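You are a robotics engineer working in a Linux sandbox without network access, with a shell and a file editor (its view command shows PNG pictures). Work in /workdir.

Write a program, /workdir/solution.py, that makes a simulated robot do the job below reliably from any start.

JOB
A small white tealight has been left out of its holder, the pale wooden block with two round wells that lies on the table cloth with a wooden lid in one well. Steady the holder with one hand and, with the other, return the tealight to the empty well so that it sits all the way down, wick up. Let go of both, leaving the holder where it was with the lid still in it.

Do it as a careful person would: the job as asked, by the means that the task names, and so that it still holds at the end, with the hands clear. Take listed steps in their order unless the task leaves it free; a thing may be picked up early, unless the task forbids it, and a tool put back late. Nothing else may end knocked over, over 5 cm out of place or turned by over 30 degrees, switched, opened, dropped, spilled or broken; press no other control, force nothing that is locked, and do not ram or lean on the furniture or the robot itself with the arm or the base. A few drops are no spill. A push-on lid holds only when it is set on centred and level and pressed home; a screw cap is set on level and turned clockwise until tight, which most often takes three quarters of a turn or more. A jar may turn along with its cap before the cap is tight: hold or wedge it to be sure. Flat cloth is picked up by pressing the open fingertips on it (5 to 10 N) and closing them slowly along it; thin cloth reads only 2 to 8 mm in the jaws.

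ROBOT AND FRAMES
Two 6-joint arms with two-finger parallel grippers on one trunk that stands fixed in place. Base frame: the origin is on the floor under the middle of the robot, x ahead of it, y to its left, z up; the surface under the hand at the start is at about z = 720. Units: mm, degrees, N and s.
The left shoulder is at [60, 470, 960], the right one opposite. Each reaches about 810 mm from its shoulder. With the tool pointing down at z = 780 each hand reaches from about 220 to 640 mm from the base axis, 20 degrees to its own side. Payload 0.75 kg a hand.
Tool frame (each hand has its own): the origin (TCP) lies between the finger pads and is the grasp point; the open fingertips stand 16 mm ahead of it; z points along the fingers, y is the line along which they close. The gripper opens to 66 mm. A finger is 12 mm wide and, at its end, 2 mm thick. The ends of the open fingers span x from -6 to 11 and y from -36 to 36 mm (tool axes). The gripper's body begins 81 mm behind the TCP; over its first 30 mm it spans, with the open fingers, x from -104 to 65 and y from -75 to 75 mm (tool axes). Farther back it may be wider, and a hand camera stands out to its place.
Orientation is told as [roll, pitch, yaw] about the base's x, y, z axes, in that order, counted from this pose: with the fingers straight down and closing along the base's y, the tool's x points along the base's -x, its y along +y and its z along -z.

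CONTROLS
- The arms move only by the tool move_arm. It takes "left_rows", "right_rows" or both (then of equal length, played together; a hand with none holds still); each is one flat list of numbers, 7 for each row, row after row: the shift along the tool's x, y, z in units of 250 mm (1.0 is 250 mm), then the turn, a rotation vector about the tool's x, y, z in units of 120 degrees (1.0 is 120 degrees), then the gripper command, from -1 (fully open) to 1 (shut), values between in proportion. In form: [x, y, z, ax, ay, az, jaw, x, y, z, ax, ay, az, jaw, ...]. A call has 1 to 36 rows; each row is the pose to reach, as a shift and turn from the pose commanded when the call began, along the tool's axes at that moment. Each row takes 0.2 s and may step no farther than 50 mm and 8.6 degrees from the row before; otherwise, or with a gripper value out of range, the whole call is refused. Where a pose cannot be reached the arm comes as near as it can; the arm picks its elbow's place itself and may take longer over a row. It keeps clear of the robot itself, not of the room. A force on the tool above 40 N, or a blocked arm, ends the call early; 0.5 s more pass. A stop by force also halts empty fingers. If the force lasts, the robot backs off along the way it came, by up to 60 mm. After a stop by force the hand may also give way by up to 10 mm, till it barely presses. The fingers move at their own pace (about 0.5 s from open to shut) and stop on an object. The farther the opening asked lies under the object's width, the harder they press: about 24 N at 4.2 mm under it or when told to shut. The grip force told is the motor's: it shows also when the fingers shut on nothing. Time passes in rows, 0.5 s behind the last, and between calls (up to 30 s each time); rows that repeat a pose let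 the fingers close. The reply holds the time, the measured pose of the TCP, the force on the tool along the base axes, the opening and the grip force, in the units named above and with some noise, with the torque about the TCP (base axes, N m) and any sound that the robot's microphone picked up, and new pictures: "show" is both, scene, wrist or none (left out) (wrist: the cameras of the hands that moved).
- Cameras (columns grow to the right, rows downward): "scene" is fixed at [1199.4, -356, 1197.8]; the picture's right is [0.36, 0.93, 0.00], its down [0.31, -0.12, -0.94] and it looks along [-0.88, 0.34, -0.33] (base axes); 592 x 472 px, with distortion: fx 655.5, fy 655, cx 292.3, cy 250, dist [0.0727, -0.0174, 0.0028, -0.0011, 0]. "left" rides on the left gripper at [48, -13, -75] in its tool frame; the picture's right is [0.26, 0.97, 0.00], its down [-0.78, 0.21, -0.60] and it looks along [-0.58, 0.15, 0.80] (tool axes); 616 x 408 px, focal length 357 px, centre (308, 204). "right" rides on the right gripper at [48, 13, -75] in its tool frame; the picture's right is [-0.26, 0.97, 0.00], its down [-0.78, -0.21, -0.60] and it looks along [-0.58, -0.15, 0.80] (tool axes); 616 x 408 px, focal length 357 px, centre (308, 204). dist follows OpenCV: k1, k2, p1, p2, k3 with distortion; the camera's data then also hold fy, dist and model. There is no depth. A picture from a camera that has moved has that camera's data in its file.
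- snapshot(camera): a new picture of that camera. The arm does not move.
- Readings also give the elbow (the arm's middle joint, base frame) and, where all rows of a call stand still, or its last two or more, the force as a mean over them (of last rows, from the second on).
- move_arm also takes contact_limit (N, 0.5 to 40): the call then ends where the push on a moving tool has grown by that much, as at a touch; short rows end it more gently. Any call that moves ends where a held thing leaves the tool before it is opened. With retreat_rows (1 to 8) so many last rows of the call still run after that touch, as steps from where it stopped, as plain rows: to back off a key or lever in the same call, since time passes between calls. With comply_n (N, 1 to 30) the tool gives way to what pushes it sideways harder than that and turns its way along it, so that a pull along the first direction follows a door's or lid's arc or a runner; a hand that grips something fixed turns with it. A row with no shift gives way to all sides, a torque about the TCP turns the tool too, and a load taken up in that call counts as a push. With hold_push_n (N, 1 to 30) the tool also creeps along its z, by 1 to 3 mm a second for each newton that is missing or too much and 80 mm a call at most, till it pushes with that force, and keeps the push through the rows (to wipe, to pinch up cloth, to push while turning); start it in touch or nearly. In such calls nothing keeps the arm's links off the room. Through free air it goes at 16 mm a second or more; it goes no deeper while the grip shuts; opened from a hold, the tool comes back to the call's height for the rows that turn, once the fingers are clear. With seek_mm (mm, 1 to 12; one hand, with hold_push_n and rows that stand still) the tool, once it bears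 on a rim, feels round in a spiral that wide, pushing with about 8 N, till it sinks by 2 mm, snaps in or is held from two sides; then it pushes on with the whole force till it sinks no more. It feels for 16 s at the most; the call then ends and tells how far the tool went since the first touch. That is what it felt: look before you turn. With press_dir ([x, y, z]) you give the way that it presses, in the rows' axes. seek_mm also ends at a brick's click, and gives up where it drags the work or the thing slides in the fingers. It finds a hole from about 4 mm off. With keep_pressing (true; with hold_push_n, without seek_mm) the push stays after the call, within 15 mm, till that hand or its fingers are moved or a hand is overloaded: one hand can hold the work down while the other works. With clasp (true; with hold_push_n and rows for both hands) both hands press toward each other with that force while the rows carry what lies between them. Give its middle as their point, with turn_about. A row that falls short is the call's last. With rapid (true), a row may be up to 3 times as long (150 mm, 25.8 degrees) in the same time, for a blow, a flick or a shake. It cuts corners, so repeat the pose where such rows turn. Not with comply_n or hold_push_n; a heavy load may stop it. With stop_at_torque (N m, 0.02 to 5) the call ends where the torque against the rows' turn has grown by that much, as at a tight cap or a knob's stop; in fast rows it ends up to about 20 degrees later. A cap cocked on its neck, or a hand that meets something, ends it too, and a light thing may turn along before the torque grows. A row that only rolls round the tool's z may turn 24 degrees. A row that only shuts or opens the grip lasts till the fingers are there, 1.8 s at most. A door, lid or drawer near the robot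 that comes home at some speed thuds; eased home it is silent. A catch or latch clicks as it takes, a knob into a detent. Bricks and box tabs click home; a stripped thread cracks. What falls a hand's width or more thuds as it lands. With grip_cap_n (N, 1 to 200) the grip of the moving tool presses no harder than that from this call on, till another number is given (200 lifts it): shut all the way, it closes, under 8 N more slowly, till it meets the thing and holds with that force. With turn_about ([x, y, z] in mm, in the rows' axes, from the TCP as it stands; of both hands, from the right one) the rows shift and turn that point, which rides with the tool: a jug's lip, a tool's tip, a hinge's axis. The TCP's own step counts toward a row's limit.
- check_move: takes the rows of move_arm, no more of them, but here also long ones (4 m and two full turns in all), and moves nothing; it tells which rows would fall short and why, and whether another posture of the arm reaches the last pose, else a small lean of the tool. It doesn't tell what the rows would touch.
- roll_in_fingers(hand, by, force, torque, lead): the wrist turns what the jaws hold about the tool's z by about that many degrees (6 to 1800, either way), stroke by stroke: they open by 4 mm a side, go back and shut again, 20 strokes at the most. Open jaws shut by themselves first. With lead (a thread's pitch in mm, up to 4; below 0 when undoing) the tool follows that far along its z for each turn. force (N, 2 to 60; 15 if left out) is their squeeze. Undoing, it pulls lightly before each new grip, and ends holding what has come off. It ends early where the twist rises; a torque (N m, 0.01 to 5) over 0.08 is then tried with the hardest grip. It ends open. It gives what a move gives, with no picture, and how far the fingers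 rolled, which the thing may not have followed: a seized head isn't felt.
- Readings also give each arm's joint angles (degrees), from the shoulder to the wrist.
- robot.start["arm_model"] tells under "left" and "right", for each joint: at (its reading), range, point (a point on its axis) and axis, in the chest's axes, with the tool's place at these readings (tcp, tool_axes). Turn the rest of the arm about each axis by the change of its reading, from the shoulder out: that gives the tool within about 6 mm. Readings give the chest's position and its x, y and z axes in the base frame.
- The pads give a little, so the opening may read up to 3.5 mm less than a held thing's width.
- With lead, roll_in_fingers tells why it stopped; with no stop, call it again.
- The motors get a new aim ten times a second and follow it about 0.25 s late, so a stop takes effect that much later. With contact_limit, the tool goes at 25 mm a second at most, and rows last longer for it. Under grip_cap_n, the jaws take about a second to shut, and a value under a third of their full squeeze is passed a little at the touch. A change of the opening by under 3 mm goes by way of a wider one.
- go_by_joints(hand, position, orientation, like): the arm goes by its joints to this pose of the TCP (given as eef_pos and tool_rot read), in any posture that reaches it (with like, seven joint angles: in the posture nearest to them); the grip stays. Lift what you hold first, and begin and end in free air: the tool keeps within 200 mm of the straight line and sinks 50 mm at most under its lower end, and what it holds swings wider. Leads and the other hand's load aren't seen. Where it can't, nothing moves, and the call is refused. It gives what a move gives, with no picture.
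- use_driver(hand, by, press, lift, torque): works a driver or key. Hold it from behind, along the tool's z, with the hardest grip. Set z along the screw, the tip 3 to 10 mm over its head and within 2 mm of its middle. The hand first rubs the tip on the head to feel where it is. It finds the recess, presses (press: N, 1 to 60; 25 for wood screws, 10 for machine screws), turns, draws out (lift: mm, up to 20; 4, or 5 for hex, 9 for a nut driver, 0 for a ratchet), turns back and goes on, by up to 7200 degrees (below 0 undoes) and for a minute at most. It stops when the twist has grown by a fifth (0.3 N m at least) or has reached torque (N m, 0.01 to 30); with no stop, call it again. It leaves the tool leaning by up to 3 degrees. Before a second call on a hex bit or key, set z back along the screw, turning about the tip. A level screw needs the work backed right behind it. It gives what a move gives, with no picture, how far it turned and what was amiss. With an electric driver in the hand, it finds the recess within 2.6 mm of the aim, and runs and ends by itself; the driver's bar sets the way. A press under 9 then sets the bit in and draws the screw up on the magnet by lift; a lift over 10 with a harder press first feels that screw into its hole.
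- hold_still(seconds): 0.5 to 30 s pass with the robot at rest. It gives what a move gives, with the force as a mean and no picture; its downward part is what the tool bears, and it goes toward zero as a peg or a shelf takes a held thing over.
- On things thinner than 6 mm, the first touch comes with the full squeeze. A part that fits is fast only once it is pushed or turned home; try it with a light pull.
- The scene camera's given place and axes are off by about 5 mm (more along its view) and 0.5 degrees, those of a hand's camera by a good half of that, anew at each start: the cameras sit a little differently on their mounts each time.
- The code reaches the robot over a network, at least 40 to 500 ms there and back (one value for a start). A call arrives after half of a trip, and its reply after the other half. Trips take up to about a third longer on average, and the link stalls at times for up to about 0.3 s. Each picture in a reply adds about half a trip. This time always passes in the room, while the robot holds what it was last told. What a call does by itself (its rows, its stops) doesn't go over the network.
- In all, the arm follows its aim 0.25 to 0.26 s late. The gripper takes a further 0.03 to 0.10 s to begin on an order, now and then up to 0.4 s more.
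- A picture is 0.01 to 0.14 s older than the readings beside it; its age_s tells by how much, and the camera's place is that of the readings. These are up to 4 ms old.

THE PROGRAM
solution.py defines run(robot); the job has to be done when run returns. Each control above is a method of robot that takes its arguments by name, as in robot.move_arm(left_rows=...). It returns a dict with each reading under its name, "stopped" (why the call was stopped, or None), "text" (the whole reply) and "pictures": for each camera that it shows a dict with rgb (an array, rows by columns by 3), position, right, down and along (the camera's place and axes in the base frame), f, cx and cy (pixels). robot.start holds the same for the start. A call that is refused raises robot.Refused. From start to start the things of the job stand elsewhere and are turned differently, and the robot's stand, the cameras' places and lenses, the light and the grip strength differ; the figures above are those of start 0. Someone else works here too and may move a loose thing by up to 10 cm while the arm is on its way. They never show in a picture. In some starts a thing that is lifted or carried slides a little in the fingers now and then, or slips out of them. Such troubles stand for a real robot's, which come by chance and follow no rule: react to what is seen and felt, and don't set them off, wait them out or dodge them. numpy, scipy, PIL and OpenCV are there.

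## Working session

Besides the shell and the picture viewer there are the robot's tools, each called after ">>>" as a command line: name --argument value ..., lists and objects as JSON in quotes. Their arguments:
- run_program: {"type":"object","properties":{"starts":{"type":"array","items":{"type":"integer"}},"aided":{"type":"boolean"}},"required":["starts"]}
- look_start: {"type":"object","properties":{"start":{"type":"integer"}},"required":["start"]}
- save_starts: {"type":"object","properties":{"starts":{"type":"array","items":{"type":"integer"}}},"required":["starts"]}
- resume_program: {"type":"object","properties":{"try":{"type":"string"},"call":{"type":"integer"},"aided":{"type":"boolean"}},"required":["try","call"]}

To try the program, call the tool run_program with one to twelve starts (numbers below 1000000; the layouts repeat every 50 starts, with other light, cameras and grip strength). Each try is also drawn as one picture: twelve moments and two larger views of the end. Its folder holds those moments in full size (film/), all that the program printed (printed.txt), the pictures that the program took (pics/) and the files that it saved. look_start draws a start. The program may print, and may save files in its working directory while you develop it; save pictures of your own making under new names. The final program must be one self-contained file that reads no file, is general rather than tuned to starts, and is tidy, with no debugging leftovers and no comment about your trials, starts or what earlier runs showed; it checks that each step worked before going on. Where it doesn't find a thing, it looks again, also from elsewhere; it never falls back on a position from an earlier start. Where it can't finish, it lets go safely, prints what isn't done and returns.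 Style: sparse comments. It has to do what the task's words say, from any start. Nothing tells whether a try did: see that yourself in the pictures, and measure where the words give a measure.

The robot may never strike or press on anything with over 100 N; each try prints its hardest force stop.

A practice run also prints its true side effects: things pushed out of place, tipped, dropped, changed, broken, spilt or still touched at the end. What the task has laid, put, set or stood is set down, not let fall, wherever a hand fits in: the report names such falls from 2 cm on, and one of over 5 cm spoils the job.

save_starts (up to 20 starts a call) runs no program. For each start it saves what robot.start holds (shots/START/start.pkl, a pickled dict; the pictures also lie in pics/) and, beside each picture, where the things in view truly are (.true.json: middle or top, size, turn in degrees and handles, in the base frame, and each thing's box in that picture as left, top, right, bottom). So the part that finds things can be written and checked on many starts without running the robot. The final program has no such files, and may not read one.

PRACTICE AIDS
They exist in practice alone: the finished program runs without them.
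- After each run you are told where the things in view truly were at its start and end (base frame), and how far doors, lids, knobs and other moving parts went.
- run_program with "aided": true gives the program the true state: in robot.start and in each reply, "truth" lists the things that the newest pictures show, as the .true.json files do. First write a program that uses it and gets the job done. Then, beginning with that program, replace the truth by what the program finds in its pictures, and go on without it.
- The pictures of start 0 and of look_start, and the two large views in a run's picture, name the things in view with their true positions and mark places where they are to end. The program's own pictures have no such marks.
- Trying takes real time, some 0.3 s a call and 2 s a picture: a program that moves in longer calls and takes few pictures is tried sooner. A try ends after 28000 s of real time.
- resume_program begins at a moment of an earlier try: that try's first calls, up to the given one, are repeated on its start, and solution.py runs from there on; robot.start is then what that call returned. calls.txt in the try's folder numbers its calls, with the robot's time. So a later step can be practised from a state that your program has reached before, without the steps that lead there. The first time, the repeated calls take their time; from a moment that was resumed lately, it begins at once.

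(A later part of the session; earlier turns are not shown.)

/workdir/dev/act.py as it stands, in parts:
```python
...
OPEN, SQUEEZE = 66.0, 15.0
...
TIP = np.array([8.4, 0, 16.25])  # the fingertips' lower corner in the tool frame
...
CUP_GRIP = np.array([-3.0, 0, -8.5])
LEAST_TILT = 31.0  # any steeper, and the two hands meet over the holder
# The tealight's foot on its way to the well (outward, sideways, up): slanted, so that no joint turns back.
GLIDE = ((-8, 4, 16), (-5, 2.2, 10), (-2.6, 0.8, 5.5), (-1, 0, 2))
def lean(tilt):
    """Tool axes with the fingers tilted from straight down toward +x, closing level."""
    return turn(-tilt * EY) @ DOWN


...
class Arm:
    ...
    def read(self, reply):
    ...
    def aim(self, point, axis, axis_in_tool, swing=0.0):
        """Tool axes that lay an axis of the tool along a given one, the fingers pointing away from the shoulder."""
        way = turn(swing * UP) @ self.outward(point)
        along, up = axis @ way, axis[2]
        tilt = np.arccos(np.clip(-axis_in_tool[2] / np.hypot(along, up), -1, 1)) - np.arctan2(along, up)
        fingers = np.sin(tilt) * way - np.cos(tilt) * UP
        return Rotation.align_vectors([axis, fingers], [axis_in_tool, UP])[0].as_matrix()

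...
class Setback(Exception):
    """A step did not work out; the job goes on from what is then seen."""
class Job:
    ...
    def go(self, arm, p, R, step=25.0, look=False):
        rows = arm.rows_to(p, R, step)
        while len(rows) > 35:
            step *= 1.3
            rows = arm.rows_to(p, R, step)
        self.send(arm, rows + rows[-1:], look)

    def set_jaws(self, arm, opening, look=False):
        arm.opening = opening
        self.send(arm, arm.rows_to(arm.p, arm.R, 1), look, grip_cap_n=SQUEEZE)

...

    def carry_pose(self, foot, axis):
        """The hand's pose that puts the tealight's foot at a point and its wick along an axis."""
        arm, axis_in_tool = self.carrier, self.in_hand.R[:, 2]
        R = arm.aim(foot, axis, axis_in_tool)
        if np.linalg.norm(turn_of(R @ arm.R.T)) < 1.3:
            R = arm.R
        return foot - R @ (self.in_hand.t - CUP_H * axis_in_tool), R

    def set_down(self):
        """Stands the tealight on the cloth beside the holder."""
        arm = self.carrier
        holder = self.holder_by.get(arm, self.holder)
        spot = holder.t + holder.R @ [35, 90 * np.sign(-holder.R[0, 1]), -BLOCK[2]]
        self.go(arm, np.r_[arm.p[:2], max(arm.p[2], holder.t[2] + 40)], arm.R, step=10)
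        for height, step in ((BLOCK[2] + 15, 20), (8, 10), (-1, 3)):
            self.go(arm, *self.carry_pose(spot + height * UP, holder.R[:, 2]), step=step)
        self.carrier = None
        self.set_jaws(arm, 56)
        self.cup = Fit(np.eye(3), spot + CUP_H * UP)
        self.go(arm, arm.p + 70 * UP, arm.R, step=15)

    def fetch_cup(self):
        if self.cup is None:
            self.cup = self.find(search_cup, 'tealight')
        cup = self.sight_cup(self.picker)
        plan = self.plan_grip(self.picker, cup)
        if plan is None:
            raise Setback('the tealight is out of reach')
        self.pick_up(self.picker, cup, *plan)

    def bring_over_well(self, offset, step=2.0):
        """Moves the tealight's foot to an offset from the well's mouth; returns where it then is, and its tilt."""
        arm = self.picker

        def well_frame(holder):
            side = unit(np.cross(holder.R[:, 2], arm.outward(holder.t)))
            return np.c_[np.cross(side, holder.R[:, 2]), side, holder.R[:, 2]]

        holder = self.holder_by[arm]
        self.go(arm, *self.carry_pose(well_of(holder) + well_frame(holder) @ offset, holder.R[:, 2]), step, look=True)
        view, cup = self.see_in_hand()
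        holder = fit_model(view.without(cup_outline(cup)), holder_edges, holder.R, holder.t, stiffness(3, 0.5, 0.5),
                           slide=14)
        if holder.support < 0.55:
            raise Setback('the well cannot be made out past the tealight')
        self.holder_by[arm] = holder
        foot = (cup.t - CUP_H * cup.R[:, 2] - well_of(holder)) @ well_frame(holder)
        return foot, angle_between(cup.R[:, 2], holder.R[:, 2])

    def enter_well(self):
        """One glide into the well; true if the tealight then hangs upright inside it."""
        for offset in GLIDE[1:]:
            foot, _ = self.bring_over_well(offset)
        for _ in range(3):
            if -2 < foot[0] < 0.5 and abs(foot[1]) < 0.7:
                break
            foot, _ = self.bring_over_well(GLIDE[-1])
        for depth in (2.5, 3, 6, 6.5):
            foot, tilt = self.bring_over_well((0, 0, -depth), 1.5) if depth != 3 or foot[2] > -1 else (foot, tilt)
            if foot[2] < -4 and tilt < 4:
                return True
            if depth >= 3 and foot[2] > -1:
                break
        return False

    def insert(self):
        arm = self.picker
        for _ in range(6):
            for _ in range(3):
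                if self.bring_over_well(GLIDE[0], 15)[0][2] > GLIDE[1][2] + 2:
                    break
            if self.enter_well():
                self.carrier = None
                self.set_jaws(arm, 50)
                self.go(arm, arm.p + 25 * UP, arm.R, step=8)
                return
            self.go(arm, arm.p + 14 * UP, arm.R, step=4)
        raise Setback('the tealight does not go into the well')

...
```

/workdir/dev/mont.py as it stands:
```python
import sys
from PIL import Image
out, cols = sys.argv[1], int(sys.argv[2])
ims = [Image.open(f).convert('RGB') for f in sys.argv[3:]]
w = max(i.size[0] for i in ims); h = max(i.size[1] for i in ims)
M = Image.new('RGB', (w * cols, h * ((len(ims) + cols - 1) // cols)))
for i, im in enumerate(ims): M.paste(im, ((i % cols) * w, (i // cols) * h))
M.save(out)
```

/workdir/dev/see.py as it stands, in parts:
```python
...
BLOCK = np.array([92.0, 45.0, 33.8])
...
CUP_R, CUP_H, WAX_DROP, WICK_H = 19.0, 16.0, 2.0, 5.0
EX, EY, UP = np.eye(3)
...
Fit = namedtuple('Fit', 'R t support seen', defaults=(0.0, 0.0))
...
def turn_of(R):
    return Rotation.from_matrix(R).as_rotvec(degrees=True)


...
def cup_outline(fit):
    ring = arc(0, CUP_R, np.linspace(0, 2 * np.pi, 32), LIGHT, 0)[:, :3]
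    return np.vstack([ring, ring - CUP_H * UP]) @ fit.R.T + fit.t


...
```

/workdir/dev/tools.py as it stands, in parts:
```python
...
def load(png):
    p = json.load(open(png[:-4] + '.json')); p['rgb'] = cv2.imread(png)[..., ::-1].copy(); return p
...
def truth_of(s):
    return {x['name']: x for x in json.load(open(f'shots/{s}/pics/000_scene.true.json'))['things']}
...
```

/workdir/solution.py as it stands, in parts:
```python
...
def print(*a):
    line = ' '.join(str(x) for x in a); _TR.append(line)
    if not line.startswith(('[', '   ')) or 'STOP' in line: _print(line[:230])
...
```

```bash
cd /workdir; cat dev/wrap.py; cat dev/feet.sh; cat dev/ins.py; cat dev/tools.py; ls runs/010*
```

```text
# ---- dev wrapper
import pickle as _pk, traceback as _tb, time as _time
np.set_printoptions(precision=1, suppress=True, linewidth=200)
_LOG = []; _TR = []; _print = print
def print(*a):
    line = ' '.join(str(x) for x in a); _TR.append(line)
    if not line.startswith(('[', '   ')) or 'STOP' in line: _print(line[:230])
class _Rec:
    def __init__(s, robot):
        s.r = robot; s.start = robot.start; s.Refused = robot.Refused; s.n = 0
    def __getattr__(s, name):
        def call(**kw):
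            r = getattr(s.r, name)(**kw); s.n += 1
            slim = dict(r); slim['pictures'] = {k: {a: b for a, b in p.items() if a != 'rgb'} for k, p in r['pictures'].items()}
            _LOG.append((name, kw, slim))
            if r.get('stopped'): print('   STOP', s.n, r['stopped'])
            t = r.get('truth')
            if t:
                o = [(x['name'][:3], x['centre'], x['tilt']) for x in t if x['name'] in ('tealight', 'wooden holder block')]
                if o != getattr(s, 'o', None): print('      truth', s.n, o)
                s.o = o
            return r
        return call
def _spy(cls, name, fmt):
    f = getattr(cls, name)
    def g(self, *a, **k):
        r = f(self, *a, **k); print(f'[{self.robot.n}] {name}', fmt(self, r, *a, **k)); return r
    setattr(cls, name, g)
def _f(x): return None if x is None else f'{x.t} ax {x.R[:2, 2] * 57.3} {x.support:.2f}/{x.seen:.2f}'
_spy(Job, 'go', lambda s, r, arm, p, R, *a, **k: f'{arm.name} {p} miss {arm.p - p} {turn_of(arm.R @ R.T)} q5 {arm.q[4]:.0f}')
_spy(Job, 'set_jaws', lambda s, r, arm, w, **k: f'{arm.name} {w} -> {arm.width}')
_spy(Job, 'see_in_hand', lambda s, r: f'{_f(s.in_hand)} sup {r[1].support:.2f} w {s.carrier.width}')
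_spy(Job, 'bring_over_well', lambda s, r, *a, **k: f'{a} FOOT {r[0]} tilt {r[1]:.1f} H {_f(s.holder_by[s.picker])}')
_spy(Job, 'inspect_holder', lambda s, r: _f(r[1]))
_spy(Job, 'search_holder', lambda s, r, v: _f(r))
_spy(Job, 'sight_cup', lambda s, r, *a: _f(r))
_spy(Job, 'close_in', lambda s, r, *a: _f(r))
_spy(Job, 'find', lambda s, r, *a: f'{a[1]} {_f(r)}')
_spy(Job, 'enter_well', lambda s, r: r)
_spy(Job, 'plan_grip', lambda s, r, *a: r)
_seated = is_seated
def is_seated(view, holder):
    up = holder.R[:, 2]; seat = well_of(holder) - (WELL_DEPTH - CUP_H) * up
    fit = fit_model(view, sunk_cup_edges, holder.R, seat, stiffness((1, 1, 6), 2, 20), reaches=(10, 7, 5, 3, 2, 2))
    r = _seated(view, holder); print('   seated', r, (fit.t - seat) @ holder.R, f'{fit.support:.2f}', np.array(wick_contrast(view, fit)) * 100); return r
_run = run
def run(robot):
    rec = _Rec(robot)
    try: _run(rec)
    except Exception: _tb.print_exc(); print(_tb.format_exc())
    finally:
        st = dict(robot.start); st['pictures'] = {k: {a: b for a, b in p.items() if a != 'rgb'} for k, p in st['pictures'].items()}
        _pk.dump((st, _LOG), open('log.pkl', 'wb')); open('trace.txt', 'w').write('\n'.join(_TR) + '\n')
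for d in "$@"; do echo $d; grep -E "FOOT|enter_well|Looking|STOP" $d/trace.txt | sed -E 's/\] bring_over_well .*FOOT//; s/ H .*//; s/tilt/t/' | cut -c1-70 | tr '\n' ' ' | tr -s ' ' | sed 's/enter_well \(True\|False\)/\1\n/g'; echo; done
import sys; sys.path.insert(0,'dev')
from jl import *
np.set_printoptions(formatter={'float':lambda x:f'{x:5.2f}'},linewidth=250)
for run in sys.argv[1:]:
    print(run); L={o['n']:o for o in joint_log(run,'left')}; T=open(run+'/trace.txt').read()
    for m in re.finditer(r'\[(\d+)\] go left \[(.*?)\] miss \[(.*?)\] \[(.*?)\].*\n.*see_in_hand \[(.*?)\].*\n.*bring_over_well \(\((.*?)\).*FOOT \[(.*?)\] tilt (\S+)',T):
        o=L[int(m[1])]; u=M.unit((o['p']-[60,470,0])*[1,1,0]); F=np.c_[u,np.cross(M.UP,u),M.UP]
        f=lambda k:np.array(m[k].replace(',',' ').split(),float)
        print(m[1],'aim',f(6),'vis-err',f(7)-f(6),'read-err',f(3)@F,'dq',o['dq'][[0,1,2,4]],'e',o['e'][[0,1,2,4]],'hand',f(5)[[0,2]])
import json, pickle, glob, os, re, sys
import numpy as np, cv2
from scipy.spatial.transform import Rotation as Ro
np.set_printoptions(precision=2, suppress=True, linewidth=190)
R0 = np.diag([-1, 1, -1.])
NOM = {'left': (np.array([48, -12.8, -75.1]), np.array([0.256, 0.9667, 0.]), np.array([-0.5767, 0.153, 0.8025])),
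       'right': (np.array([48, 12.8, -74.7]), np.array([-0.256, 0.9667, 0.]), np.array([-0.5767, -0.153, 0.8025]))}
def load(png):
    p = json.load(open(png[:-4] + '.json')); p['rgb'] = cv2.imread(png)[..., ::-1].copy(); return p
def tool_of(d, h):
    return np.array(d[h + '_eef_pos'], float), Ro.from_euler('xyz', d[h + '_tool_rot'], degrees=True).as_matrix() @ R0
def truth_of(s):
    return {x['name']: x for x in json.load(open(f'shots/{s}/pics/000_scene.true.json'))['things']}
def draw(V, pic, fits, zoom=3, size=(200, 150), centre=None, flip=False, label=''):
    view, im = V, np.ascontiguousarray(pic['rgb'][..., ::-1])
    c = view.project(fits[0].t) if centre is None else np.array(centre)
    o = np.round(c - np.array(size) / 2)
    M = np.array([[zoom, 0, -o[0] * zoom], [0, zoom, -o[1] * zoom]], float)
    im = cv2.warpAffine(im, M, (int(size[0] * zoom), int(size[1] * zoom)), flags=cv2.INTER_CUBIC)
    for f in fits:
        E, P, uv, n, r, w, J = f.debug
        for u, ri, wi in zip(uv, r, w):
            col = (255, 0, 0) if wi < .1 else (0, 255, 0) if abs(ri) < 1 else (0, 0, 255)
            cv2.circle(im, tuple(np.round((u - o) * zoom * 8).astype(int)), 10, col, -1, cv2.LINE_AA, 3)
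    if flip: im = np.ascontiguousarray(im[::-1, ::-1])
    cv2.putText(im, label, (4, 14), 0, .5, (255, 0, 255), 1)
    return im
def mont(ims, cols, out='/tmp/a.png'):
    while len(ims) % cols: ims = ims + [np.zeros_like(ims[0])]
    cv2.imwrite(out, np.vstack([np.hstack(ims[i:i + cols]) for i in range(0, len(ims), cols)]))
def plot(series, w=290, h=190, title=''):
    im = np.full((h, w, 3), 255, np.uint8)
    X = np.concatenate([s[0] for s in series]); Y = np.concatenate([s[1] for s in series])
    x0, x1, y0, y1 = X.min(), X.max() + 1e-9, Y.min(), Y.max() + 1e-9
    f = lambda x, y: (int(35 + (x - x0) / (x1 - x0) * (w - 42)), int(h - 16 - (y - y0) / (y1 - y0) * (h - 32)))
    if y0 < 0 < y1: cv2.line(im, f(x0, 0), f(x1, 0), (200, 200, 200))
    for x, y, c, line in series:
        for i in range(len(x)):
            cv2.circle(im, f(x[i], y[i]), 2, c, -1)
            if line and i: cv2.line(im, f(x[i - 1], y[i - 1]), f(x[i], y[i]), c)
    for t, p in ((f'{y1:.2f}', (0, 20)), (f'{y0:.2f}', (0, h - 16)), (f'{x0:.1f}', (30, h - 3)), (f'{x1:.1f}', (w - 35, h - 3)), (title, (80, 11))):
        cv2.putText(im, t, p, 0, .38, (0, 0, 0))
    return im
runs/010_start0:
calls.txt
film
film.png
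log.pkl
pics
printed.txt
solution.py
trace.txt

runs/010_start1:
calls.txt
film
film.png
log.pkl
pics
printed.txt
solution.py
trace.txt

runs/010_start15:
calls.txt
film
film.png
log.pkl
pics
printed.txt
solution.py
trace.txt

runs/010_start2:
calls.txt
film
film.png
log.pkl
pics
printed.txt
solution.py
trace.txt

runs/010_start9:
calls.txt
film
film.png
log.pkl
pics
printed.txt
solution.py
trace.txt
```

```bash
cd /workdir; cat dev/see.py dev/act.py > /tmp/new.py; diff /tmp/new.py <(sed '/# ---- dev wrapper/,$d' runs/010_start0/solution.py); cat dev/jl.py; bash dev/feet.sh runs/010_start*
```

```text
408,412c408,409
< BASE, SHOULDER, WRIST = 0, 1, 4
< # Degrees by which friction makes each joint trail its aim: as a rule, and at most.
< LAG = np.array([0.15, 1.3, 0.4, 0.12, 0.3, 0.08])
< MOST_LAG = np.array([0.3, 1.55, 0.7, 0.3, 0.6, 0.2])
< REST = np.array([0, 0.2, 0, 0, 0, 0])  # a joint at rest is aimed where it is; the shoulder bears down a little
---
> PLAY = np.array([0.13, 1.25, 0.35, 0.12, 0.22, 0.08])  # half of each joint's friction dead band, degrees
> REST = np.array([0, 0.2, 0, 0, 0, 0])  # aims within the dead band, bearing down a little
432,435d428
< def joint_motion(J, motion):
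<     return np.linalg.solve(J.T @ J + 1e-3 * np.eye(6), J.T @ motion)
< 
< 
456a450
>         self.slack = np.zeros(6)
458c452,453
<         self.mount = self.command = None
---
>         self.mount = None
>         self.q = self.zero
462c457
<     def read(self, reply):
---
>     def read(self, reply, moved=False):
465c460,463
<         self.q = np.array(reply[self.name + '_joint angles'], float)[JOINTS]
---
>         q = np.array(reply[self.name + '_joint angles'], float)[JOINTS]
>         if not moved:
>             self.slack = np.clip(self.slack - (q - self.q), -PLAY, PLAY)
>         self.q = q
467,471d464
<         self.J = self.jacobian(self.q)
<         if self.command is None or reply['stopped']:
<             self.command = self.p, self.R
<         gap = np.r_[self.command[0] - self.p, turn_of(self.command[1] @ self.R.T)]
<         self.lag = np.clip(joint_motion(self.J, gap), -MOST_LAG, MOST_LAG)
502,509d494
<     def nudged(self, point, shift, least):
<         """The pose in which base, shoulder and wrist alone have shifted a point; least in mm for each."""
<         J = self.J[:, [BASE, SHOULDER, WRIST]]
<         levers = J[:3] + np.radians(np.cross(J[3:].T, point - self.p)).T
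<         dq = np.linalg.solve(levers, shift)
<         motion = J @ np.where(abs(dq) * np.linalg.norm(levers, axis=0) > least, dq, 0)
<         return self.p + motion[:3], turn(motion[3:]) @ self.R
< 
511c496
<         """Rows along a straight line; the aim of each moving joint leads it by its lag."""
---
>         """Rows along a straight line; each joint's aim leads it by its dead band."""
514c499
<         q, J, lag = self.q, self.J, self.lag
---
>         q, J = self.q, self.jacobian(self.q)
517c502
<             lead = J @ lag
---
>             lead = J @ self.slack
523,528c508,511
<             dq = joint_motion(J, np.r_[shift, spin] / count)
<             levers = np.maximum(np.linalg.norm(J[:3], axis=0), 1.2)
<             lead = LAG * [1, min(levers[SHOULDER] / 11, 1.1), 1, 1, 1, 1]
<             if count < 4:
<                 lead = np.maximum(lead, np.sign(dq) * lag)
<             lag = np.where(abs(dq) * count * levers > 0.25, np.sign(dq) * lead, REST)
---
>             dq = np.linalg.solve(J.T @ J + 1e-3 * np.eye(6), J.T @ np.r_[shift, spin] / count)
>             travel = abs(dq) * count * np.maximum(np.linalg.norm(J[:3], axis=0), 1.2)
>             play = PLAY * [1, min(np.linalg.norm(J[:3, 1]) / 11, 1.15), 1, 1, 1, 1]
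>             self.slack = np.where(travel > 0.35, np.sign(dq) * play, self.slack)
534d516
<         self.command = poses[-1]
542a525,530
>     def rows_to_rest(self):
>         """Takes the lead off the joints, which would otherwise creep on."""
>         change = self.jacobian(self.q) @ (REST - self.slack)
>         self.slack = REST.copy()
>         return [np.r_[change[:3] @ self.R, change[3:] @ self.R]] * 3
> 
571c559
<             each.read(reply)
---
>             each.read(reply, each is arm)
573a562
>             arm.slack[:] = 0
577,579c566
<         rows = arm.rows_to(p, R, step)
<         while len(rows) > 35:
<             step *= 1.3
---
>         while True:
581c568,571
<         self.send(arm, rows + rows[-1:], look)
---
>             if len(rows) < 36:
>                 return self.send(arm, rows + rows[-1:], look)
>             self.send(arm, rows[:36])
>             step *= 1.5
585c575
<         self.send(arm, arm.rows_to(arm.p, arm.R, 1), look, grip_cap_n=SQUEEZE)
---
>         self.send(arm, arm.rows_to_rest(), look, grip_cap_n=SQUEEZE)
934a925,926
> 
> 
import sys; sys.path.insert(0,'dev'); sys.path.insert(0,'.')
from tools import *
import importlib.util
def core():
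    src=open('dev/see.py').read()+open('dev/act.py').read(); import types; m=types.ModuleType('core'); exec(src,m.__dict__); return m
M=core()
def joint_log(run,name):
    st,log=pickle.load(open(run+'/log.pkl','rb')); A=M.Arm(name,st); p,R=A.p.copy(),A.R.copy(); out=[]; q0=A.q.copy()
    for n,(fn,kw,r) in enumerate(log,1):
        if name+'_eef_pos' not in r: continue
        moved=name+'_rows' in kw
        if moved:
            row=np.array(kw[name+'_rows'][-7:]); p,R=p+R@row[:3]*250,R@M.turn(row[3:6]*120)
        A.read(r); d=np.r_[p-A.p,M.turn_of(R@A.R.T)]
        e=np.linalg.solve(A.jacobian(A.q),d); e=np.linalg.solve(A.jacobian(A.q+e/2),d)
        tau=A.jacobian(A.q).T@np.r_[np.array(r[name+'_contact_force'])*1e-3,np.radians(r[name+'_ft_torque'])]*57.3
        out.append(dict(n=n,moved=moved,q=A.q.copy(),dq=A.q-q0,e=e,d=d,tau=tau,F=np.array(r[name+'_contact_force']),stopped=r['stopped'],p=A.p.copy())); q0=A.q.copy()
    return out
if __name__=='__main__':
    np.set_printoptions(precision=2,suppress=True,linewidth=220,formatter={'float':lambda x:f'{x:6.2f}'})
    for o in joint_log(sys.argv[1],sys.argv[2]):
        if o['moved'] and int(sys.argv[3])<=o['n']<=int(sys.argv[4]): print(f"{o['n']:3d}",'dq',o['dq'],'e',o['e'],'tau',o['tau'])
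runs/010_start0
[17 [-10.3 2. 15. ] t 0.4 [18 [-3.9 3.5 9.9] t 0.5 [19 [-1.9 1.4 6.1] t 0.3 [20 [-1.6 -0.8 1.4] t 0.7 [21 [-0.2 -0.9 2.1] t 0.2 [22 [-1. 0.4 1.8] t 0.2 [23 [-0.8 0.4 -3.1] t 0.5 [24 [-0. 0.2 -5.7] t 0.9 [24] True
 
runs/010_start1
Looking again: the tealight is no longer where it was [39 [-9.9 5. 10.4] t 0.9 [40 [-7.6 4.3 18. ] t 1.3 [41 [-4.7 1.6 3. ] t 0.5 [42 [-2.6 1.3 6.1] t 0.3 [43 [-0.7 0.4 1.7] t 0.5 [44 [ 0.4 -0.3 -2.2] t 0.4 [45 [-1.6 -0.8 -6.9] t 1.3 [45] True
 
runs/010_start15
[16 [-8.4 4.9 12.7] t 0.7 [17 [-4.5 2.5 11.7] t 0.8 [18 [-2. 1.5 6.1] t 0.9 [19 [-2. 0.3 2.4] t 0.5 [20 [-0. 0.5 2.4] t 0.7 [21 [1.8 0.2 0.9] t 0.9 [22 [ 3.2 0.7 -5.8] t 21.5 [23 [0.4 1.2 0.7] t 3.6 [23] False
 [25 [-10.6 4.6 14.9] t 1.6 [26 [-10.5 4.3 18.9] t 1.8 [27 [-11.8 4.3 13.7] t 1.3 STOP 28 stopped in row 2 (left hand): the force on the tool passed Looking again: the left hand was stopped: stopped in row 2 (left hand) [43 [-8.7 2. 14.6] t 1.1 [44 [-5.6 2.2 11. ] t 0.0 [45 [-2. 2. 5.] t 0.3 [46 [-1.9 0.8 1. ] t 0.5 [47 [-0.3 -0.8 1.5] t 0.4 [48 [-1.5 0.7 4.8] t 0.1 [49 [-0.3 -0.6 -4.5] t 0.6 [49] True
 
runs/010_start2
[16 [-6.7 4.3 16.9] t 0.5 [17 [-6.6 2.2 9.9] t 0.4 [18 [-3.2 0.9 5.7] t 0.6 [19 [-0.8 0.3 2.3] t 0.5 [20 [1.2 0.3 1.2] t 0.8 [21 [1. 0.3 0.1] t 4.4 [21] False
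 [23 [-9.1 4.4 16. ] t 1.9 [24 [-3.6 2.9 9.9] t 0.2 [25 [-0.6 1.1 6. ] t 0.4 [26 [-2.6 -0.8 0.7] t 0.1 [27 [-1.6 -0.4 2.9] t 0.6 [28 [1.2 0.1 0.1] t 0.4 [29 [-0.5 0.1 -5.4] t 0.7 [29] True
 
runs/010_start9
[16 [-7.9 5.6 15.7] t 0.3 [17 [-2.8 3.2 10.9] t 0.1 [18 [-2.2 0.9 5.1] t 0.2 [19 [-1.2 -0.7 2.2] t 0.4 [20 [ 0. -0.1 -3.5] t 0.3 [21 [-0.7 0.3 -5.5] t 0.7 [21] True
 
```

```bash
cd /workdir; cp dev/act.py dev/act_011.py; n=$(wc -l < dev/see.py); sed '/# ---- dev wrapper/,$d' runs/010_start0/solution.py | tail -n +$((n+1)) | head -n -2 > dev/act.py; head -8 dev/act.py; tail -4 dev/act.py
python3 - <<'E'
import sys; sys.path.insert(0,'dev')
from tools import *
for s in range(20):
    t=truth_of(s); st=pickle.load(open(f'shots/{s}/start.pkl','rb'))
    c=np.array(t['tealight']['centre']); h=np.array(t['wooden holder block']['centre'])
    print(s,c,h,c-h, np.round(np.hypot(*(c[:2]-[60,470]))), np.round(np.hypot(*(h[:2]-[60,470]))), [(k,np.round(v['centre'][:2]).tolist()) for k,v in t.items() if k not in('tealight','wooden holder block') and 'lid' not in k])
E
```

```text
DOWN = np.diag([-1.0, 1.0, -1.0])
JOINTS = [0, 1, 3, 4, 5, 6]
PLAY = np.array([0.13, 1.25, 0.35, 0.12, 0.22, 0.08])  # half of each joint's friction dead band, degrees
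REST = np.array([0, 0.2, 0, 0, 0, 0])  # aims within the dead band, bearing down a little
OPEN, SQUEEZE = 66.0, 15.0
HAND_LENGTH, WRIST_REACH = 200.0, 592.0
    job.calibrate()
    problem = job.work()
    job.withdraw()
    print(f'Not done: the tealight is not seated ({problem}).' if problem else 'The tealight sits in its well.')Traceback (most recent call last):
  File "<stdin>", line 6, in <module>
KeyError: 'centre'
```

```bash
cd /workdir; cat runs/010_start1/trace.txt | cut -c1-200 | sed -n 1,75p
```

```text
      truth 1 [('woo', [420.0, -100.0, 736.0], 0), ('tea', [373.0, 40.0, 728.0], 0)]
[1] search_holder [445.  -97.7 754.1] ax [-0.3  0.1] 1.00/1.00
[1] find holder [445.  -97.7 754.1] ax [-0.3  0.1] 1.00/1.00
[2] go right [ 443.6 -212.8  820.6] miss [-1.6  1.1 -2.3] [0.3 0.3 0.3] q5 54
[2] search_holder [421.9 -93.4 761.4] ax [-1.1 -2. ] 0.99/0.91
[3] go right [ 424.4 -171.7  793.1] miss [ 0.4 -0.5  0.4] [-0.2  0.1 -0.4] q5 52
[4] go right [ 425.7 -145.9  770.5] miss [ 0.3 -0.1 -1. ] [-0.3  0.1 -0.1] q5 50
[5] go right [ 426.2 -129.6  754.8] miss [ 0.1 -0.1 -0.8] [ 0.  -0.   0.5] q5 49
[5] close_in [425.3 -95.6 759.5] ax [-1.3 -2.1] 0.96/1.00
      truth 6 [('woo', [421.0, -100.0, 737.0], 0), ('tea', [373.0, 40.0, 728.0], 0)]
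[6] set_jaws right 0 -> 44.7
[7] go left [385.5 -15.5 835.3] miss [-2.1  1.8 -6.6] [ 0.8  0.4 -0.1] q5 27
[7] search_holder [ 426.1 -101.2  752.2] ax [0.5 0.5] 0.97/0.94
[8] go left [409.7 -55.9 794. ] miss [ 0.2  2.2 -1.3] [ 0.2 -0.2 -0.2] q5 30
[8] inspect_holder [ 425.5 -100.1  752.6] ax [0.6 0.4] 0.90/0.88
   seated False [-0.1  0.2 -4.8] 0.10 [14.4 36.1]
[9] go left [354.2 100.  812. ] miss [ 1.4 -3.9  3.6] [-0.4 -0.3  0.1] q5 10
[9] sight_cup [377.5  41.6 736.7] ax [0.5 0.4] 0.95/1.00
[9] plan_grip (np.float64(31.0), 0, 58)
      truth 10 [('woo', [421.0, -100.0, 737.0], 0), ('tea', [316.0, -27.0, 728.0], 0)]
[10] go left [355.9  70.6 788.4] miss [0.4 0.7 0.6] [-0.5 -0.   0.3] q5 8
Looking again: the tealight is no longer where it was
      truth 11 [('woo', [421.0, -100.0, 737.0], 0), ('tea', [313.0, -30.0, 728.0], 0)]
[11] set_jaws left 58 -> 58.0
[12] go left [355.6  71.6 820. ] miss [-0.1  0.1 -0.8] [-0.  -0.  -0.1] q5 14
[13] go left [409.1 -54.8 794.4] miss [-0.5  1.2 -3.8] [0.4 0.3 0.2] q5 30
[13] inspect_holder [ 425.5 -100.4  752.1] ax [0.8 0.3] 0.89/0.89
   seated False [-0.2  0.4 -4.9] 0.10 [21.4 36.4]
      truth 15 [('woo', [421.0, -100.0, 736.0], 0), ('tea', [313.0, -30.0, 728.0], 0)]
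[15] set_jaws right 66.0 -> 65.5
[16] go right [ 427.9 -154.9  798.4] miss [ 0.2  0.1 -0.9] [0.1 0.2 0.1] q5 51
[17] go right [ 430.6 -224.7  865. ] miss [-1.6  0.1  0.7] [ 0.3  0.1 -0. ] q5 59
[18] go left [396.4 133.7 970.4] miss [ 0.3  0.7 -0.5] [-0.5  0.3 -0.4] q5 84
[19] go right [ 397.7 -227.2 1029.6] miss [-1.2 -0.4  1.8] [-0.5 -0.4  0. ] q5 88
[21] go left [274.1 200.5 870. ] miss [ 1.2 -1.   4. ] [-0.4 -1.   0.2] q5 11
[22] go left [428.8 185.  870. ] miss [-2.1 -0.2 -3.8] [ 0.2  0.7 -0.2] q5 19
[23] go left [412.3  49.  870. ] miss [ 0.9  1.5 -1.4] [0.2 0.1 0.2] q5 27
[24] go left [279.1  40.2 870. ] miss [1.7 0.4 0.6] [ 0.2 -0.9 -0.2] q5 20
[24] find tealight [315.6 -29.9 736.9] ax [1.3 0.1] 0.95/0.81
[25] go left [283.8  32.4 811.9] miss [-1.2 -0.8 -0. ] [0.  0.2 0. ] q5 12
[25] sight_cup [317.7 -29.6 736.4] ax [0.9 0.5] 0.94/1.00
[25] plan_grip (np.float64(31.0), -15, 58)
[26] go left [309.8   5.9 788. ] miss [-0.9  0.1 -0.7] [-0.3  0.2  0.1] q5 18
[27] go left [314.6 -14.9 767.6] miss [ 0.7  0.7 -1.7] [ 0.5  0.2 -0. ] q5 18
[28] go left [316.2 -23.5 754.4] miss [0.5 0.4 0.1] [ 0.1 -0.3  0.1] q5 17
[29] go left [317.4 -26.1 747.4] miss [-0.1 -0.8  0.1] [-0.   0.   0.1] q5 17
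[29] close_in [317.9 -30.2 737.6] ax [0.9 0.7] 0.97/0.87
      truth 30 [('woo', [421.0, -100.0, 736.0], 0), ('tea', [313.0, -31.0, 729.0], 0)]
[30] set_jaws left 0 -> 36.9
[30] see_in_hand [ 1.8  0.6 10.1] ax [-29.3   0.3] 0.00/0.00 sup 0.96 w 36.9
      truth 31 [('woo', [421.0, -100.0, 736.0], 0), ('tea', [314.0, -32.0, 774.0], 0)]
[31] go left [316.3 -27.  793.2] miss [ 0.2 -0.9  0.2] [-0.1 -0.  -0.3] q5 22
[31] see_in_hand [ 2.   0.7 10.2] ax [-29.3   0.4] 0.00/0.00 sup 0.95 w 36.7
      truth 32 [('woo', [421.0, -100.0, 736.0], 0), ('tea', [422.0, -77.0, 770.0], 1)]
[32] go left [422.6 -75.7 792.8] miss [ 0.1  2.8 -3.8] [0.3 0.1 0.3] q5 35
      truth 33 [('woo', [421.0, -100.0, 736.0], 0), ('tea', [417.0, 5.0, 775.0], 0)]
[33] go left [419.1  12.  792.4] miss [-0.4 -2.5  2.8] [-0.4  0.4  0. ] q5 23
      truth 34 [('woo', [421.0, -100.0, 736.0], 0), ('tea', [418.0, 6.0, 776.0], 0)]
[34] go right [ 427.8 -213.1  821.6] miss [-0.7  1.4  0.6] [0.1 0.4 0.1] q5 56
[34] search_holder [423.2 -93.2 762.3] ax [-1.  -1.9] 0.98/0.91
      truth 35 [('woo', [421.0, -100.0, 736.0], 0), ('tea', [418.0, 6.0, 777.0], 0)]
[35] go right [ 426.  -171.5  794.1] miss [ 1.4  0.2 -1.1] [-0.1 -0.2 -0.2] q5 52
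[36] go right [ 426.7 -146.2  770.5] miss [ 0.1 -0.5 -0.7] [-0.3  0.1 -0. ] q5 50
      truth 37 [('woo', [421.0, -100.0, 736.0], 0), ('tea', [418.0, 6.0, 778.0], 0)]
[37] go right [ 427.2 -130.   754.7] miss [ 0.3 -0.4  0. ] [-0.2  0.2  0. ] q5 49
[37] close_in [425.7 -95.7 759.5] ax [-1.5 -2.2] 0.99/1.00
      truth 38 [('woo', [422.0, -100.0, 737.0], 0), ('tea', [418.0, 6.0, 778.0], 0)]
[38] set_jaws right 0 -> 44.7
      truth 39 [('woo', [422.0, -100.0, 737.0], 0), ('tea', [420.0, -68.0, 770.0], 1)]
[39] go left [421.7 -66.8 793.8] miss [-0.7  2.5 -3.5] [ 0.4 -0.1 -0.1] q5 34
[39] see_in_hand [ 2.4  0.8 12. ] ax [-28.3   0.5] 0.00/0.00 sup 0.93 w 36.9
[39] bring_over_well ((-8, 4, 16), 15) FOOT [-9.9  5.  10.4] tilt 0.9 H [ 425.8 -100.5  752.5] ax [0.9 0.5] 0.88/0.29
      truth 40 [('woo', [422.0, -100.0, 737.0], 0), ('tea', [422.0, -71.0, 777.0], 1)]
[40] go left [421.3 -66.4 795.9] miss [ 1.  -0.6  1.3] [0.2 0.  0.1] q5 35
[40] see_in_hand [ 2.9  0.4 11.9] ax [-28.3   0.3] 0.00/0.00 sup 0.90 w 36.9
```

```bash
cd /workdir; ls runs/010_start1/pics | tr '\n' ' '; python3 - <<'E'
import json
print(json.dumps(json.load(open('/workdir/shots/0/pics/000_scene.true.json')))[:1500])
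E
```

```text
000_left.json 000_left.png 000_right.json 000_right.png 000_scene.json 000_scene.png 001_scene.json 001_scene.png 002_right.json 002_right.png 004_right.json 004_right.png 005_right.json 005_right.png 007_right.json 007_right.png 009_left.json 009_left.png 011_left.json 011_left.png 012_left.json 012_left.png 014_left.json 014_left.png 018_left.json 018_left.png 019_scene.json 019_scene.png 024_left.json 024_left.png 025_right.json 025_right.png 027_scene.json 027_scene.png 028_left.json 028_left.png 029_left.json 029_left.png 031_left.json 031_left.png 032_left.json 032_left.png 034_left.json 034_left.png 035_left.json 035_left.png 037_left.json 037_left.png 038_left.json 038_left.png 039_left.json 039_left.png 041_left.json 041_left.png 042_left.json 042_left.png 047_right.json 047_right.png 049_right.json 049_right.png 050_right.json 050_right.png 052_right.json 052_right.png 054_left.json 054_left.png 056_left.json 056_left.png 057_left.json 057_left.png 058_left.json 058_left.png 060_left.json 060_left.png 061_left.json 061_left.png 062_left.json 062_left.png 066_left.json 066_left.png 071_left.json 071_left.png {"time_s": 0.0, "things": [{"name": "wooden holder block", "centre": [420.0, -50.0, 736.0], "size": [92.0, 45.0, 33.0], "yaw": -90.0, "tilt": 0, "foot_top_z": [720.0, 753.0], "box": [254, 340, 325, 385]}, {"name": "tealight", "centre": [337.0, 59.0, 728.0], "size": [38.0, 38.0, 17.0], "yaw": -14.0, "tilt": 0, "foot_top_z": [720.0, 737.0], "box": [323, 320, 346, 340]}, {"name": "block", "top": [420.0, -29.0, 735.0], "size": [39.0, 39.0], "yaw": -90.0}, {"name": "round wooden lid", "centre": [420.0, -72.0, 740.0], "size": [38.0, 38.0, 11.0], "yaw": -90.0, "tilt": 0, "foot_top_z": [735.0, 746.0], "box": [263, 353, 288, 361]}, {"name": "beeswax block",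 "centre": [650.0, -230.0, 732.0], "size": [75.0, 50.0, 24.0], "yaw": -78.0, "tilt": 0, "foot_top_z": [720.0, 744.0], "box": [165, 468, 250, 502]}, {"name": "foil wrapping sheet", "centre": [410.0, -450.0, 721.0], "corners": [[495.0, -367.0, 721.0], [338.0, -355.0, 721.0], [324.0, -534.0, 720.0], [484.0, -545.0, 720.0]], "top_z": 726.0, "own_corners": [[338.0, -355.0, 721.0], [324.0, -534.0, 720.0], [484.0, -545.0, 720.0], [495.0, -367.0, 721.0]], "lies_open": 1.0, "box": [-24, 384, 61, 467]}, {"name": "felt waxing block", "centre": [600.0, 180.0, 735.0], "size": [60.0, 42.0, 30.0], "yaw": -98.0, "tilt": 0, "foot_top_z": [720.0, 750.0], "box": [474, 378, 532, 418]}, {"name": "sanding block", "centre": [670.0, -100.0, 735.0], "size": [110.0, 62.0, 30.0], "yaw": -15.0, "tilt": 0, "foot_top_z": [720.0, 750.0], "box": [296, 437, 370, 50
```

```bash
cd /workdir; python3 - <<'E'
import sys; sys.path.insert(0,'dev')
from tools import *
for s in range(20):
    T=json.load(open(f'shots/{s}/pics/000_scene.true.json'))['things']; t={x['name']:x for x in T}
    c=np.array(t['tealight']['centre']); h=np.array(t['wooden holder block']['centre'])
    print(s,c[:2],h[:2],(c-h)[:2], np.round(np.hypot(*(c[:2]-[60,470]))), np.round(np.hypot(*(h[:2]-[60,470]))), [(v['name'][:5],np.round(v['centre'][:2]).astype(int).tolist()) for v in T if 'centre' in v and v['name'] not in('tealight','wooden holder block') and 'lid' not in v['name']])
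E
python3 dev/mont.py /tmp/a.png 2 runs/010_start1/pics/019_scene.png runs/010_start1/pics/027_scene.png runs/010_start1/pics/024_left.png runs/010_start1/pics/025_right.png
```

```text
0 [337.  59.] [420. -50.] [-83. 109.] 496.0 632.0 [('beesw', [650, -230]), ('foil ', [410, -450]), ('felt ', [600, 180]), ('sandi', [670, -100])]
1 [373.  40.] [ 420. -100.] [-47. 140.] 532.0 674.0 [('felt ', [600, 130]), ('beesw', [650, -280]), ('sandi', [670, -150]), ('foil ', [410, -500])]
2 [508.   2.] [420. -50.] [88. 52.] 648.0 632.0 [('beesw', [650, -230]), ('felt ', [600, 180]), ('foil ', [410, -450]), ('sandi', [670, -100])]
3 [398. 103.] [470. -50.] [-72. 153.] 499.0 662.0 [('foil ', [460, -450]), ('felt ', [650, 180]), ('beesw', [700, -230]), ('sandi', [720, -100])]
4 [435. 163.] [420. -50.] [ 15. 213.] 485.0 632.0 [('felt ', [600, 180])]
5 [389. 155.] [420.   0.] [-31. 155.] 455.0 592.0 [('felt ', [600, 230])]
6 [499.   2.] [420. -50.] [79. 52.] 642.0 632.0 [('foil ', [410, -450]), ('felt ', [600, 180]), ('beesw', [650, -230]), ('sandi', [670, -100])]
7 [453.  96.] [ 420. -100.] [ 33. 196.] 543.0 674.0 [('felt ', [600, 130])]
8 [357.  25.] [ 420. -100.] [-63. 125.] 535.0 674.0 [('felt ', [600, 130]), ('foil ', [410, -500]), ('beesw', [650, -280]), ('sandi', [670, -150])]
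9 [461.  29.] [420. -50.] [41. 79.] 596.0 632.0 [('beesw', [650, -230]), ('sandi', [670, -100]), ('foil ', [410, -450]), ('felt ', [600, 180])]
10 [459.  26.] [ 420. -100.] [ 39. 126.] 597.0 674.0 [('felt ', [600, 130])]
11 [325. 106.] [ 420. -100.] [-95. 206.] 450.0 674.0 [('felt ', [600, 130]), ('beesw', [650, -280]), ('sandi', [670, -150]), ('foil ', [410, -500])]
12 [535.  46.] [420. -50.] [115.  96.] 637.0 632.0 [('felt ', [600, 180]), ('sandi', [670, -100]), ('beesw', [650, -230]), ('foil ', [410, -450])]
13 [567.  49.] [470. -50.] [97. 99.] 659.0 662.0 [('felt ', [650, 180])]
14 [525. 100.] [ 420. -100.] [105. 200.] 594.0 674.0 [('felt ', [600, 130]), ('sandi', [670, -150]), ('beesw', [650, -280]), ('foil ', [410, -500])]
15 [494.  85.] [470. -50.] [ 24. 135.] 580.0 662.0 [('felt ', [650, 180])]
16 [346. -13.] [420. -50.] [-74.  37.] 561.0 632.0 [('felt ', [600, 180])]
17 [536.  82.] [ 470. -100.] [ 66. 182.] 614.0 702.0 [('felt ', [650, 130])]
18 [495. 132.] [420. -50.] [ 75. 182.] 551.0 632.0 [('felt ', [600, 180]), ('sandi', [670, -100]), ('beesw', [650, -230])]
19 [339. 164.] [370.   0.] [-31. 164.] 414.0 563.0 [('felt ', [550, 230]), ('sandi', [620, -50]), ('beesw', [600, -180]), ('foil ', [360, -400])]
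```

View /tmp/a.png

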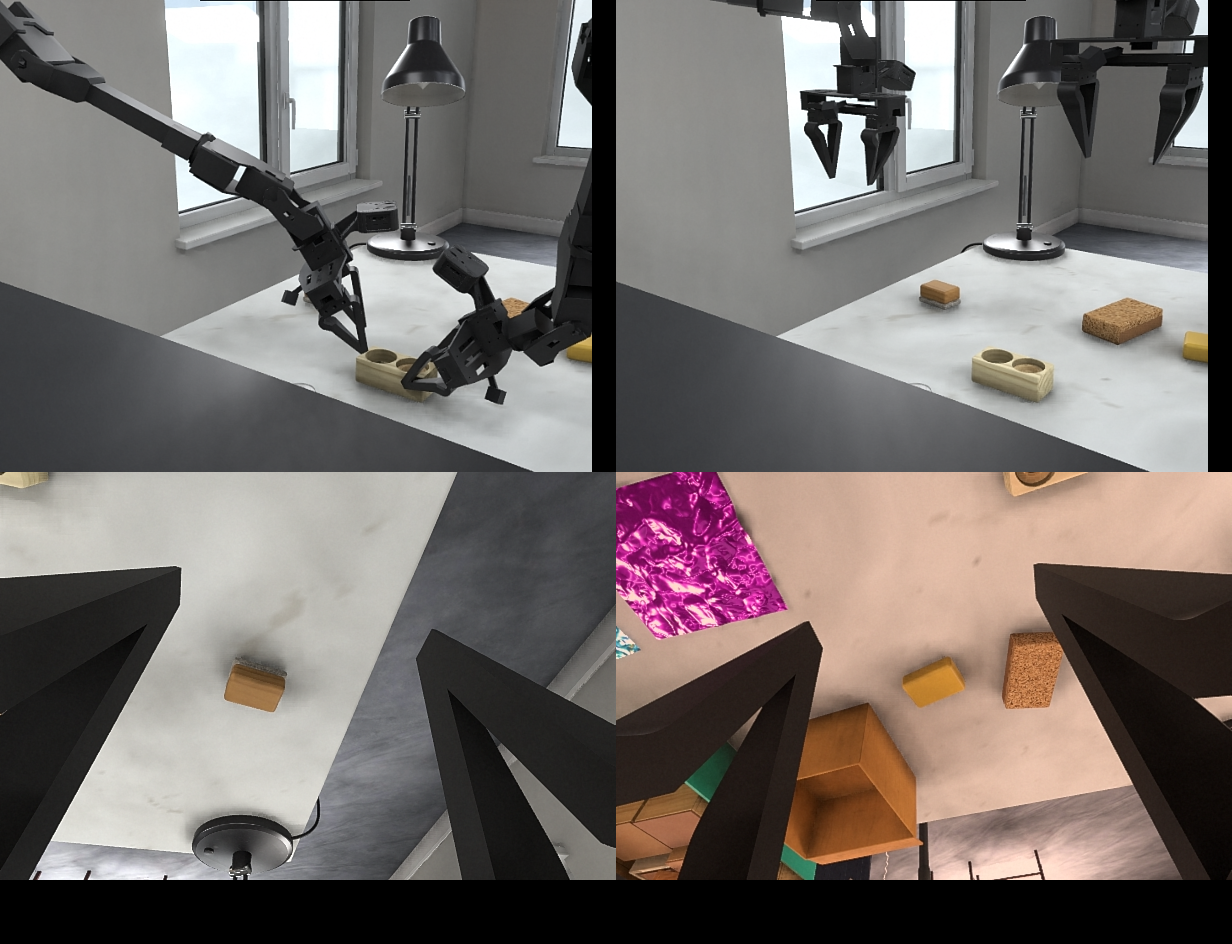

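```bash
cd /workdir; python3 - <<'E'
s=open('dev/act.py').read()
a=s.index("    def carry_pose(self"); b=s.index("    def fetch_cup(self)")
s=s[:a]+'''    def carry_pose(self, foot, axis):
        """The hand's pose that puts the tealight's foot at a point and its wick along an axis."""
        arm, axis_in_tool = self.carrier, self.in_hand.R[:, 2]
        R = arm.aim(foot, axis, axis_in_tool)
        if np.linalg.norm(turn_of(R @ arm.R.T)) < 1.3:
            R = arm.R
        return foot - R @ (self.in_hand.t - CUP_H * axis_in_tool), R

    def check_grip(self):
        axis = self.in_hand.R[:, 2]
        below_fingers = (TIP - self.in_hand.t) @ axis + CUP_H
        tilt = np.degrees(np.arctan2(-axis[0], -axis[2]))
        if not (LEAST_TILT - 6 < tilt < MOST_TILT and abs(axis[1]) < 0.15 and below_fingers > 5):
            raise Setback('the tealight has shifted too far in the fingers')

    def set_down(self):
        """Stands the tealight on the cloth beside the holder."""
        arm = self.carrier
        holder = self.holder_by.get(arm, self.holder)
        up, axis = holder.R[:, 2], self.in_hand.R[:, 2]
        spot = holder.t + holder.R @ [35, 90 * np.sign(-holder.R[0, 1]), -BLOCK[2]]
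        tilt = np.clip(np.degrees(np.arctan2(-axis[0], -axis[2])), LEAST_TILT, MOST_TILT)
        R = arm.aim(spot, up, lean(tilt)[2])
        middle = R @ (self.in_hand.t - CUP_H / 2 * axis)
        lowest = (np.vstack([cup_outline(self.in_hand), TIP]) @ R.T @ up).min()
        p = spot - middle + (middle @ up - lowest) * up
        self.go(arm, np.r_[arm.p[:2], max(arm.p[2], holder.t[2] + 40)], arm.R, step=10)
        for height, step in ((BLOCK[2] + 15, 20), (8, 10), (-1, 3)):
            self.go(arm, p + height * up, R, step=step)
        self.carrier = None
        self.set_jaws(arm, 56)
        self.cup = Fit(np.eye(3), spot + CUP_H * UP)
        self.go(arm, arm.p + 70 * UP, arm.R, step=15)

'''+s[b:]
a=s.index("    def enter_well(self)"); b=s.index("    def insert(self)")
s=s[:a]+'''    def enter_well(self):
        """One glide into the well; true if the tealight then hangs upright inside it."""
        for offset in GLIDE[1:]:
            foot, _ = self.bring_over_well(offset)
        for _ in range(3):
            if -2 < foot[0] < 0.3 and abs(foot[1]) < 0.7:
                break
            foot, _ = self.bring_over_well(GLIDE[-1])
        depth = 2.0
        for _ in range(4):
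            foot, tilt = self.bring_over_well((-0.3, 0, -depth), 1.5)
            if foot[2] < -4 or tilt > 4 or (foot[2] > -1 and np.hypot(*foot[:2]) > 1):
                break
            depth = 6.0 if foot[2] < -1 else 2.5
        return foot[2] < -4 and tilt < 4

'''+s[b:]
s=s.replace('''        holder = self.holder_by[arm]
        self.go(arm, *self.carry_pose(well_of''','''        holder = self.holder_by[arm]
        self.check_grip()
        self.go(arm, *self.carry_pose(well_of''')
s=s.replace("LEAST_TILT = 31.0  # any steeper, and the two hands meet over the holder","LEAST_TILT, MOST_TILT = 31.0, 52.0  # any steeper, and the hands meet; any flatter, and the camera nears the table")
s=s.replace("OPEN, SQUEEZE = 66.0, 15.0","OPEN, SQUEEZE = 66.0, 22.0")
open('dev/act.py','w').write(s)
E
cat dev/see.py dev/act.py dev/wrap.py > solution.py; python3 -c "import solution"
```

```text
(no output)
```

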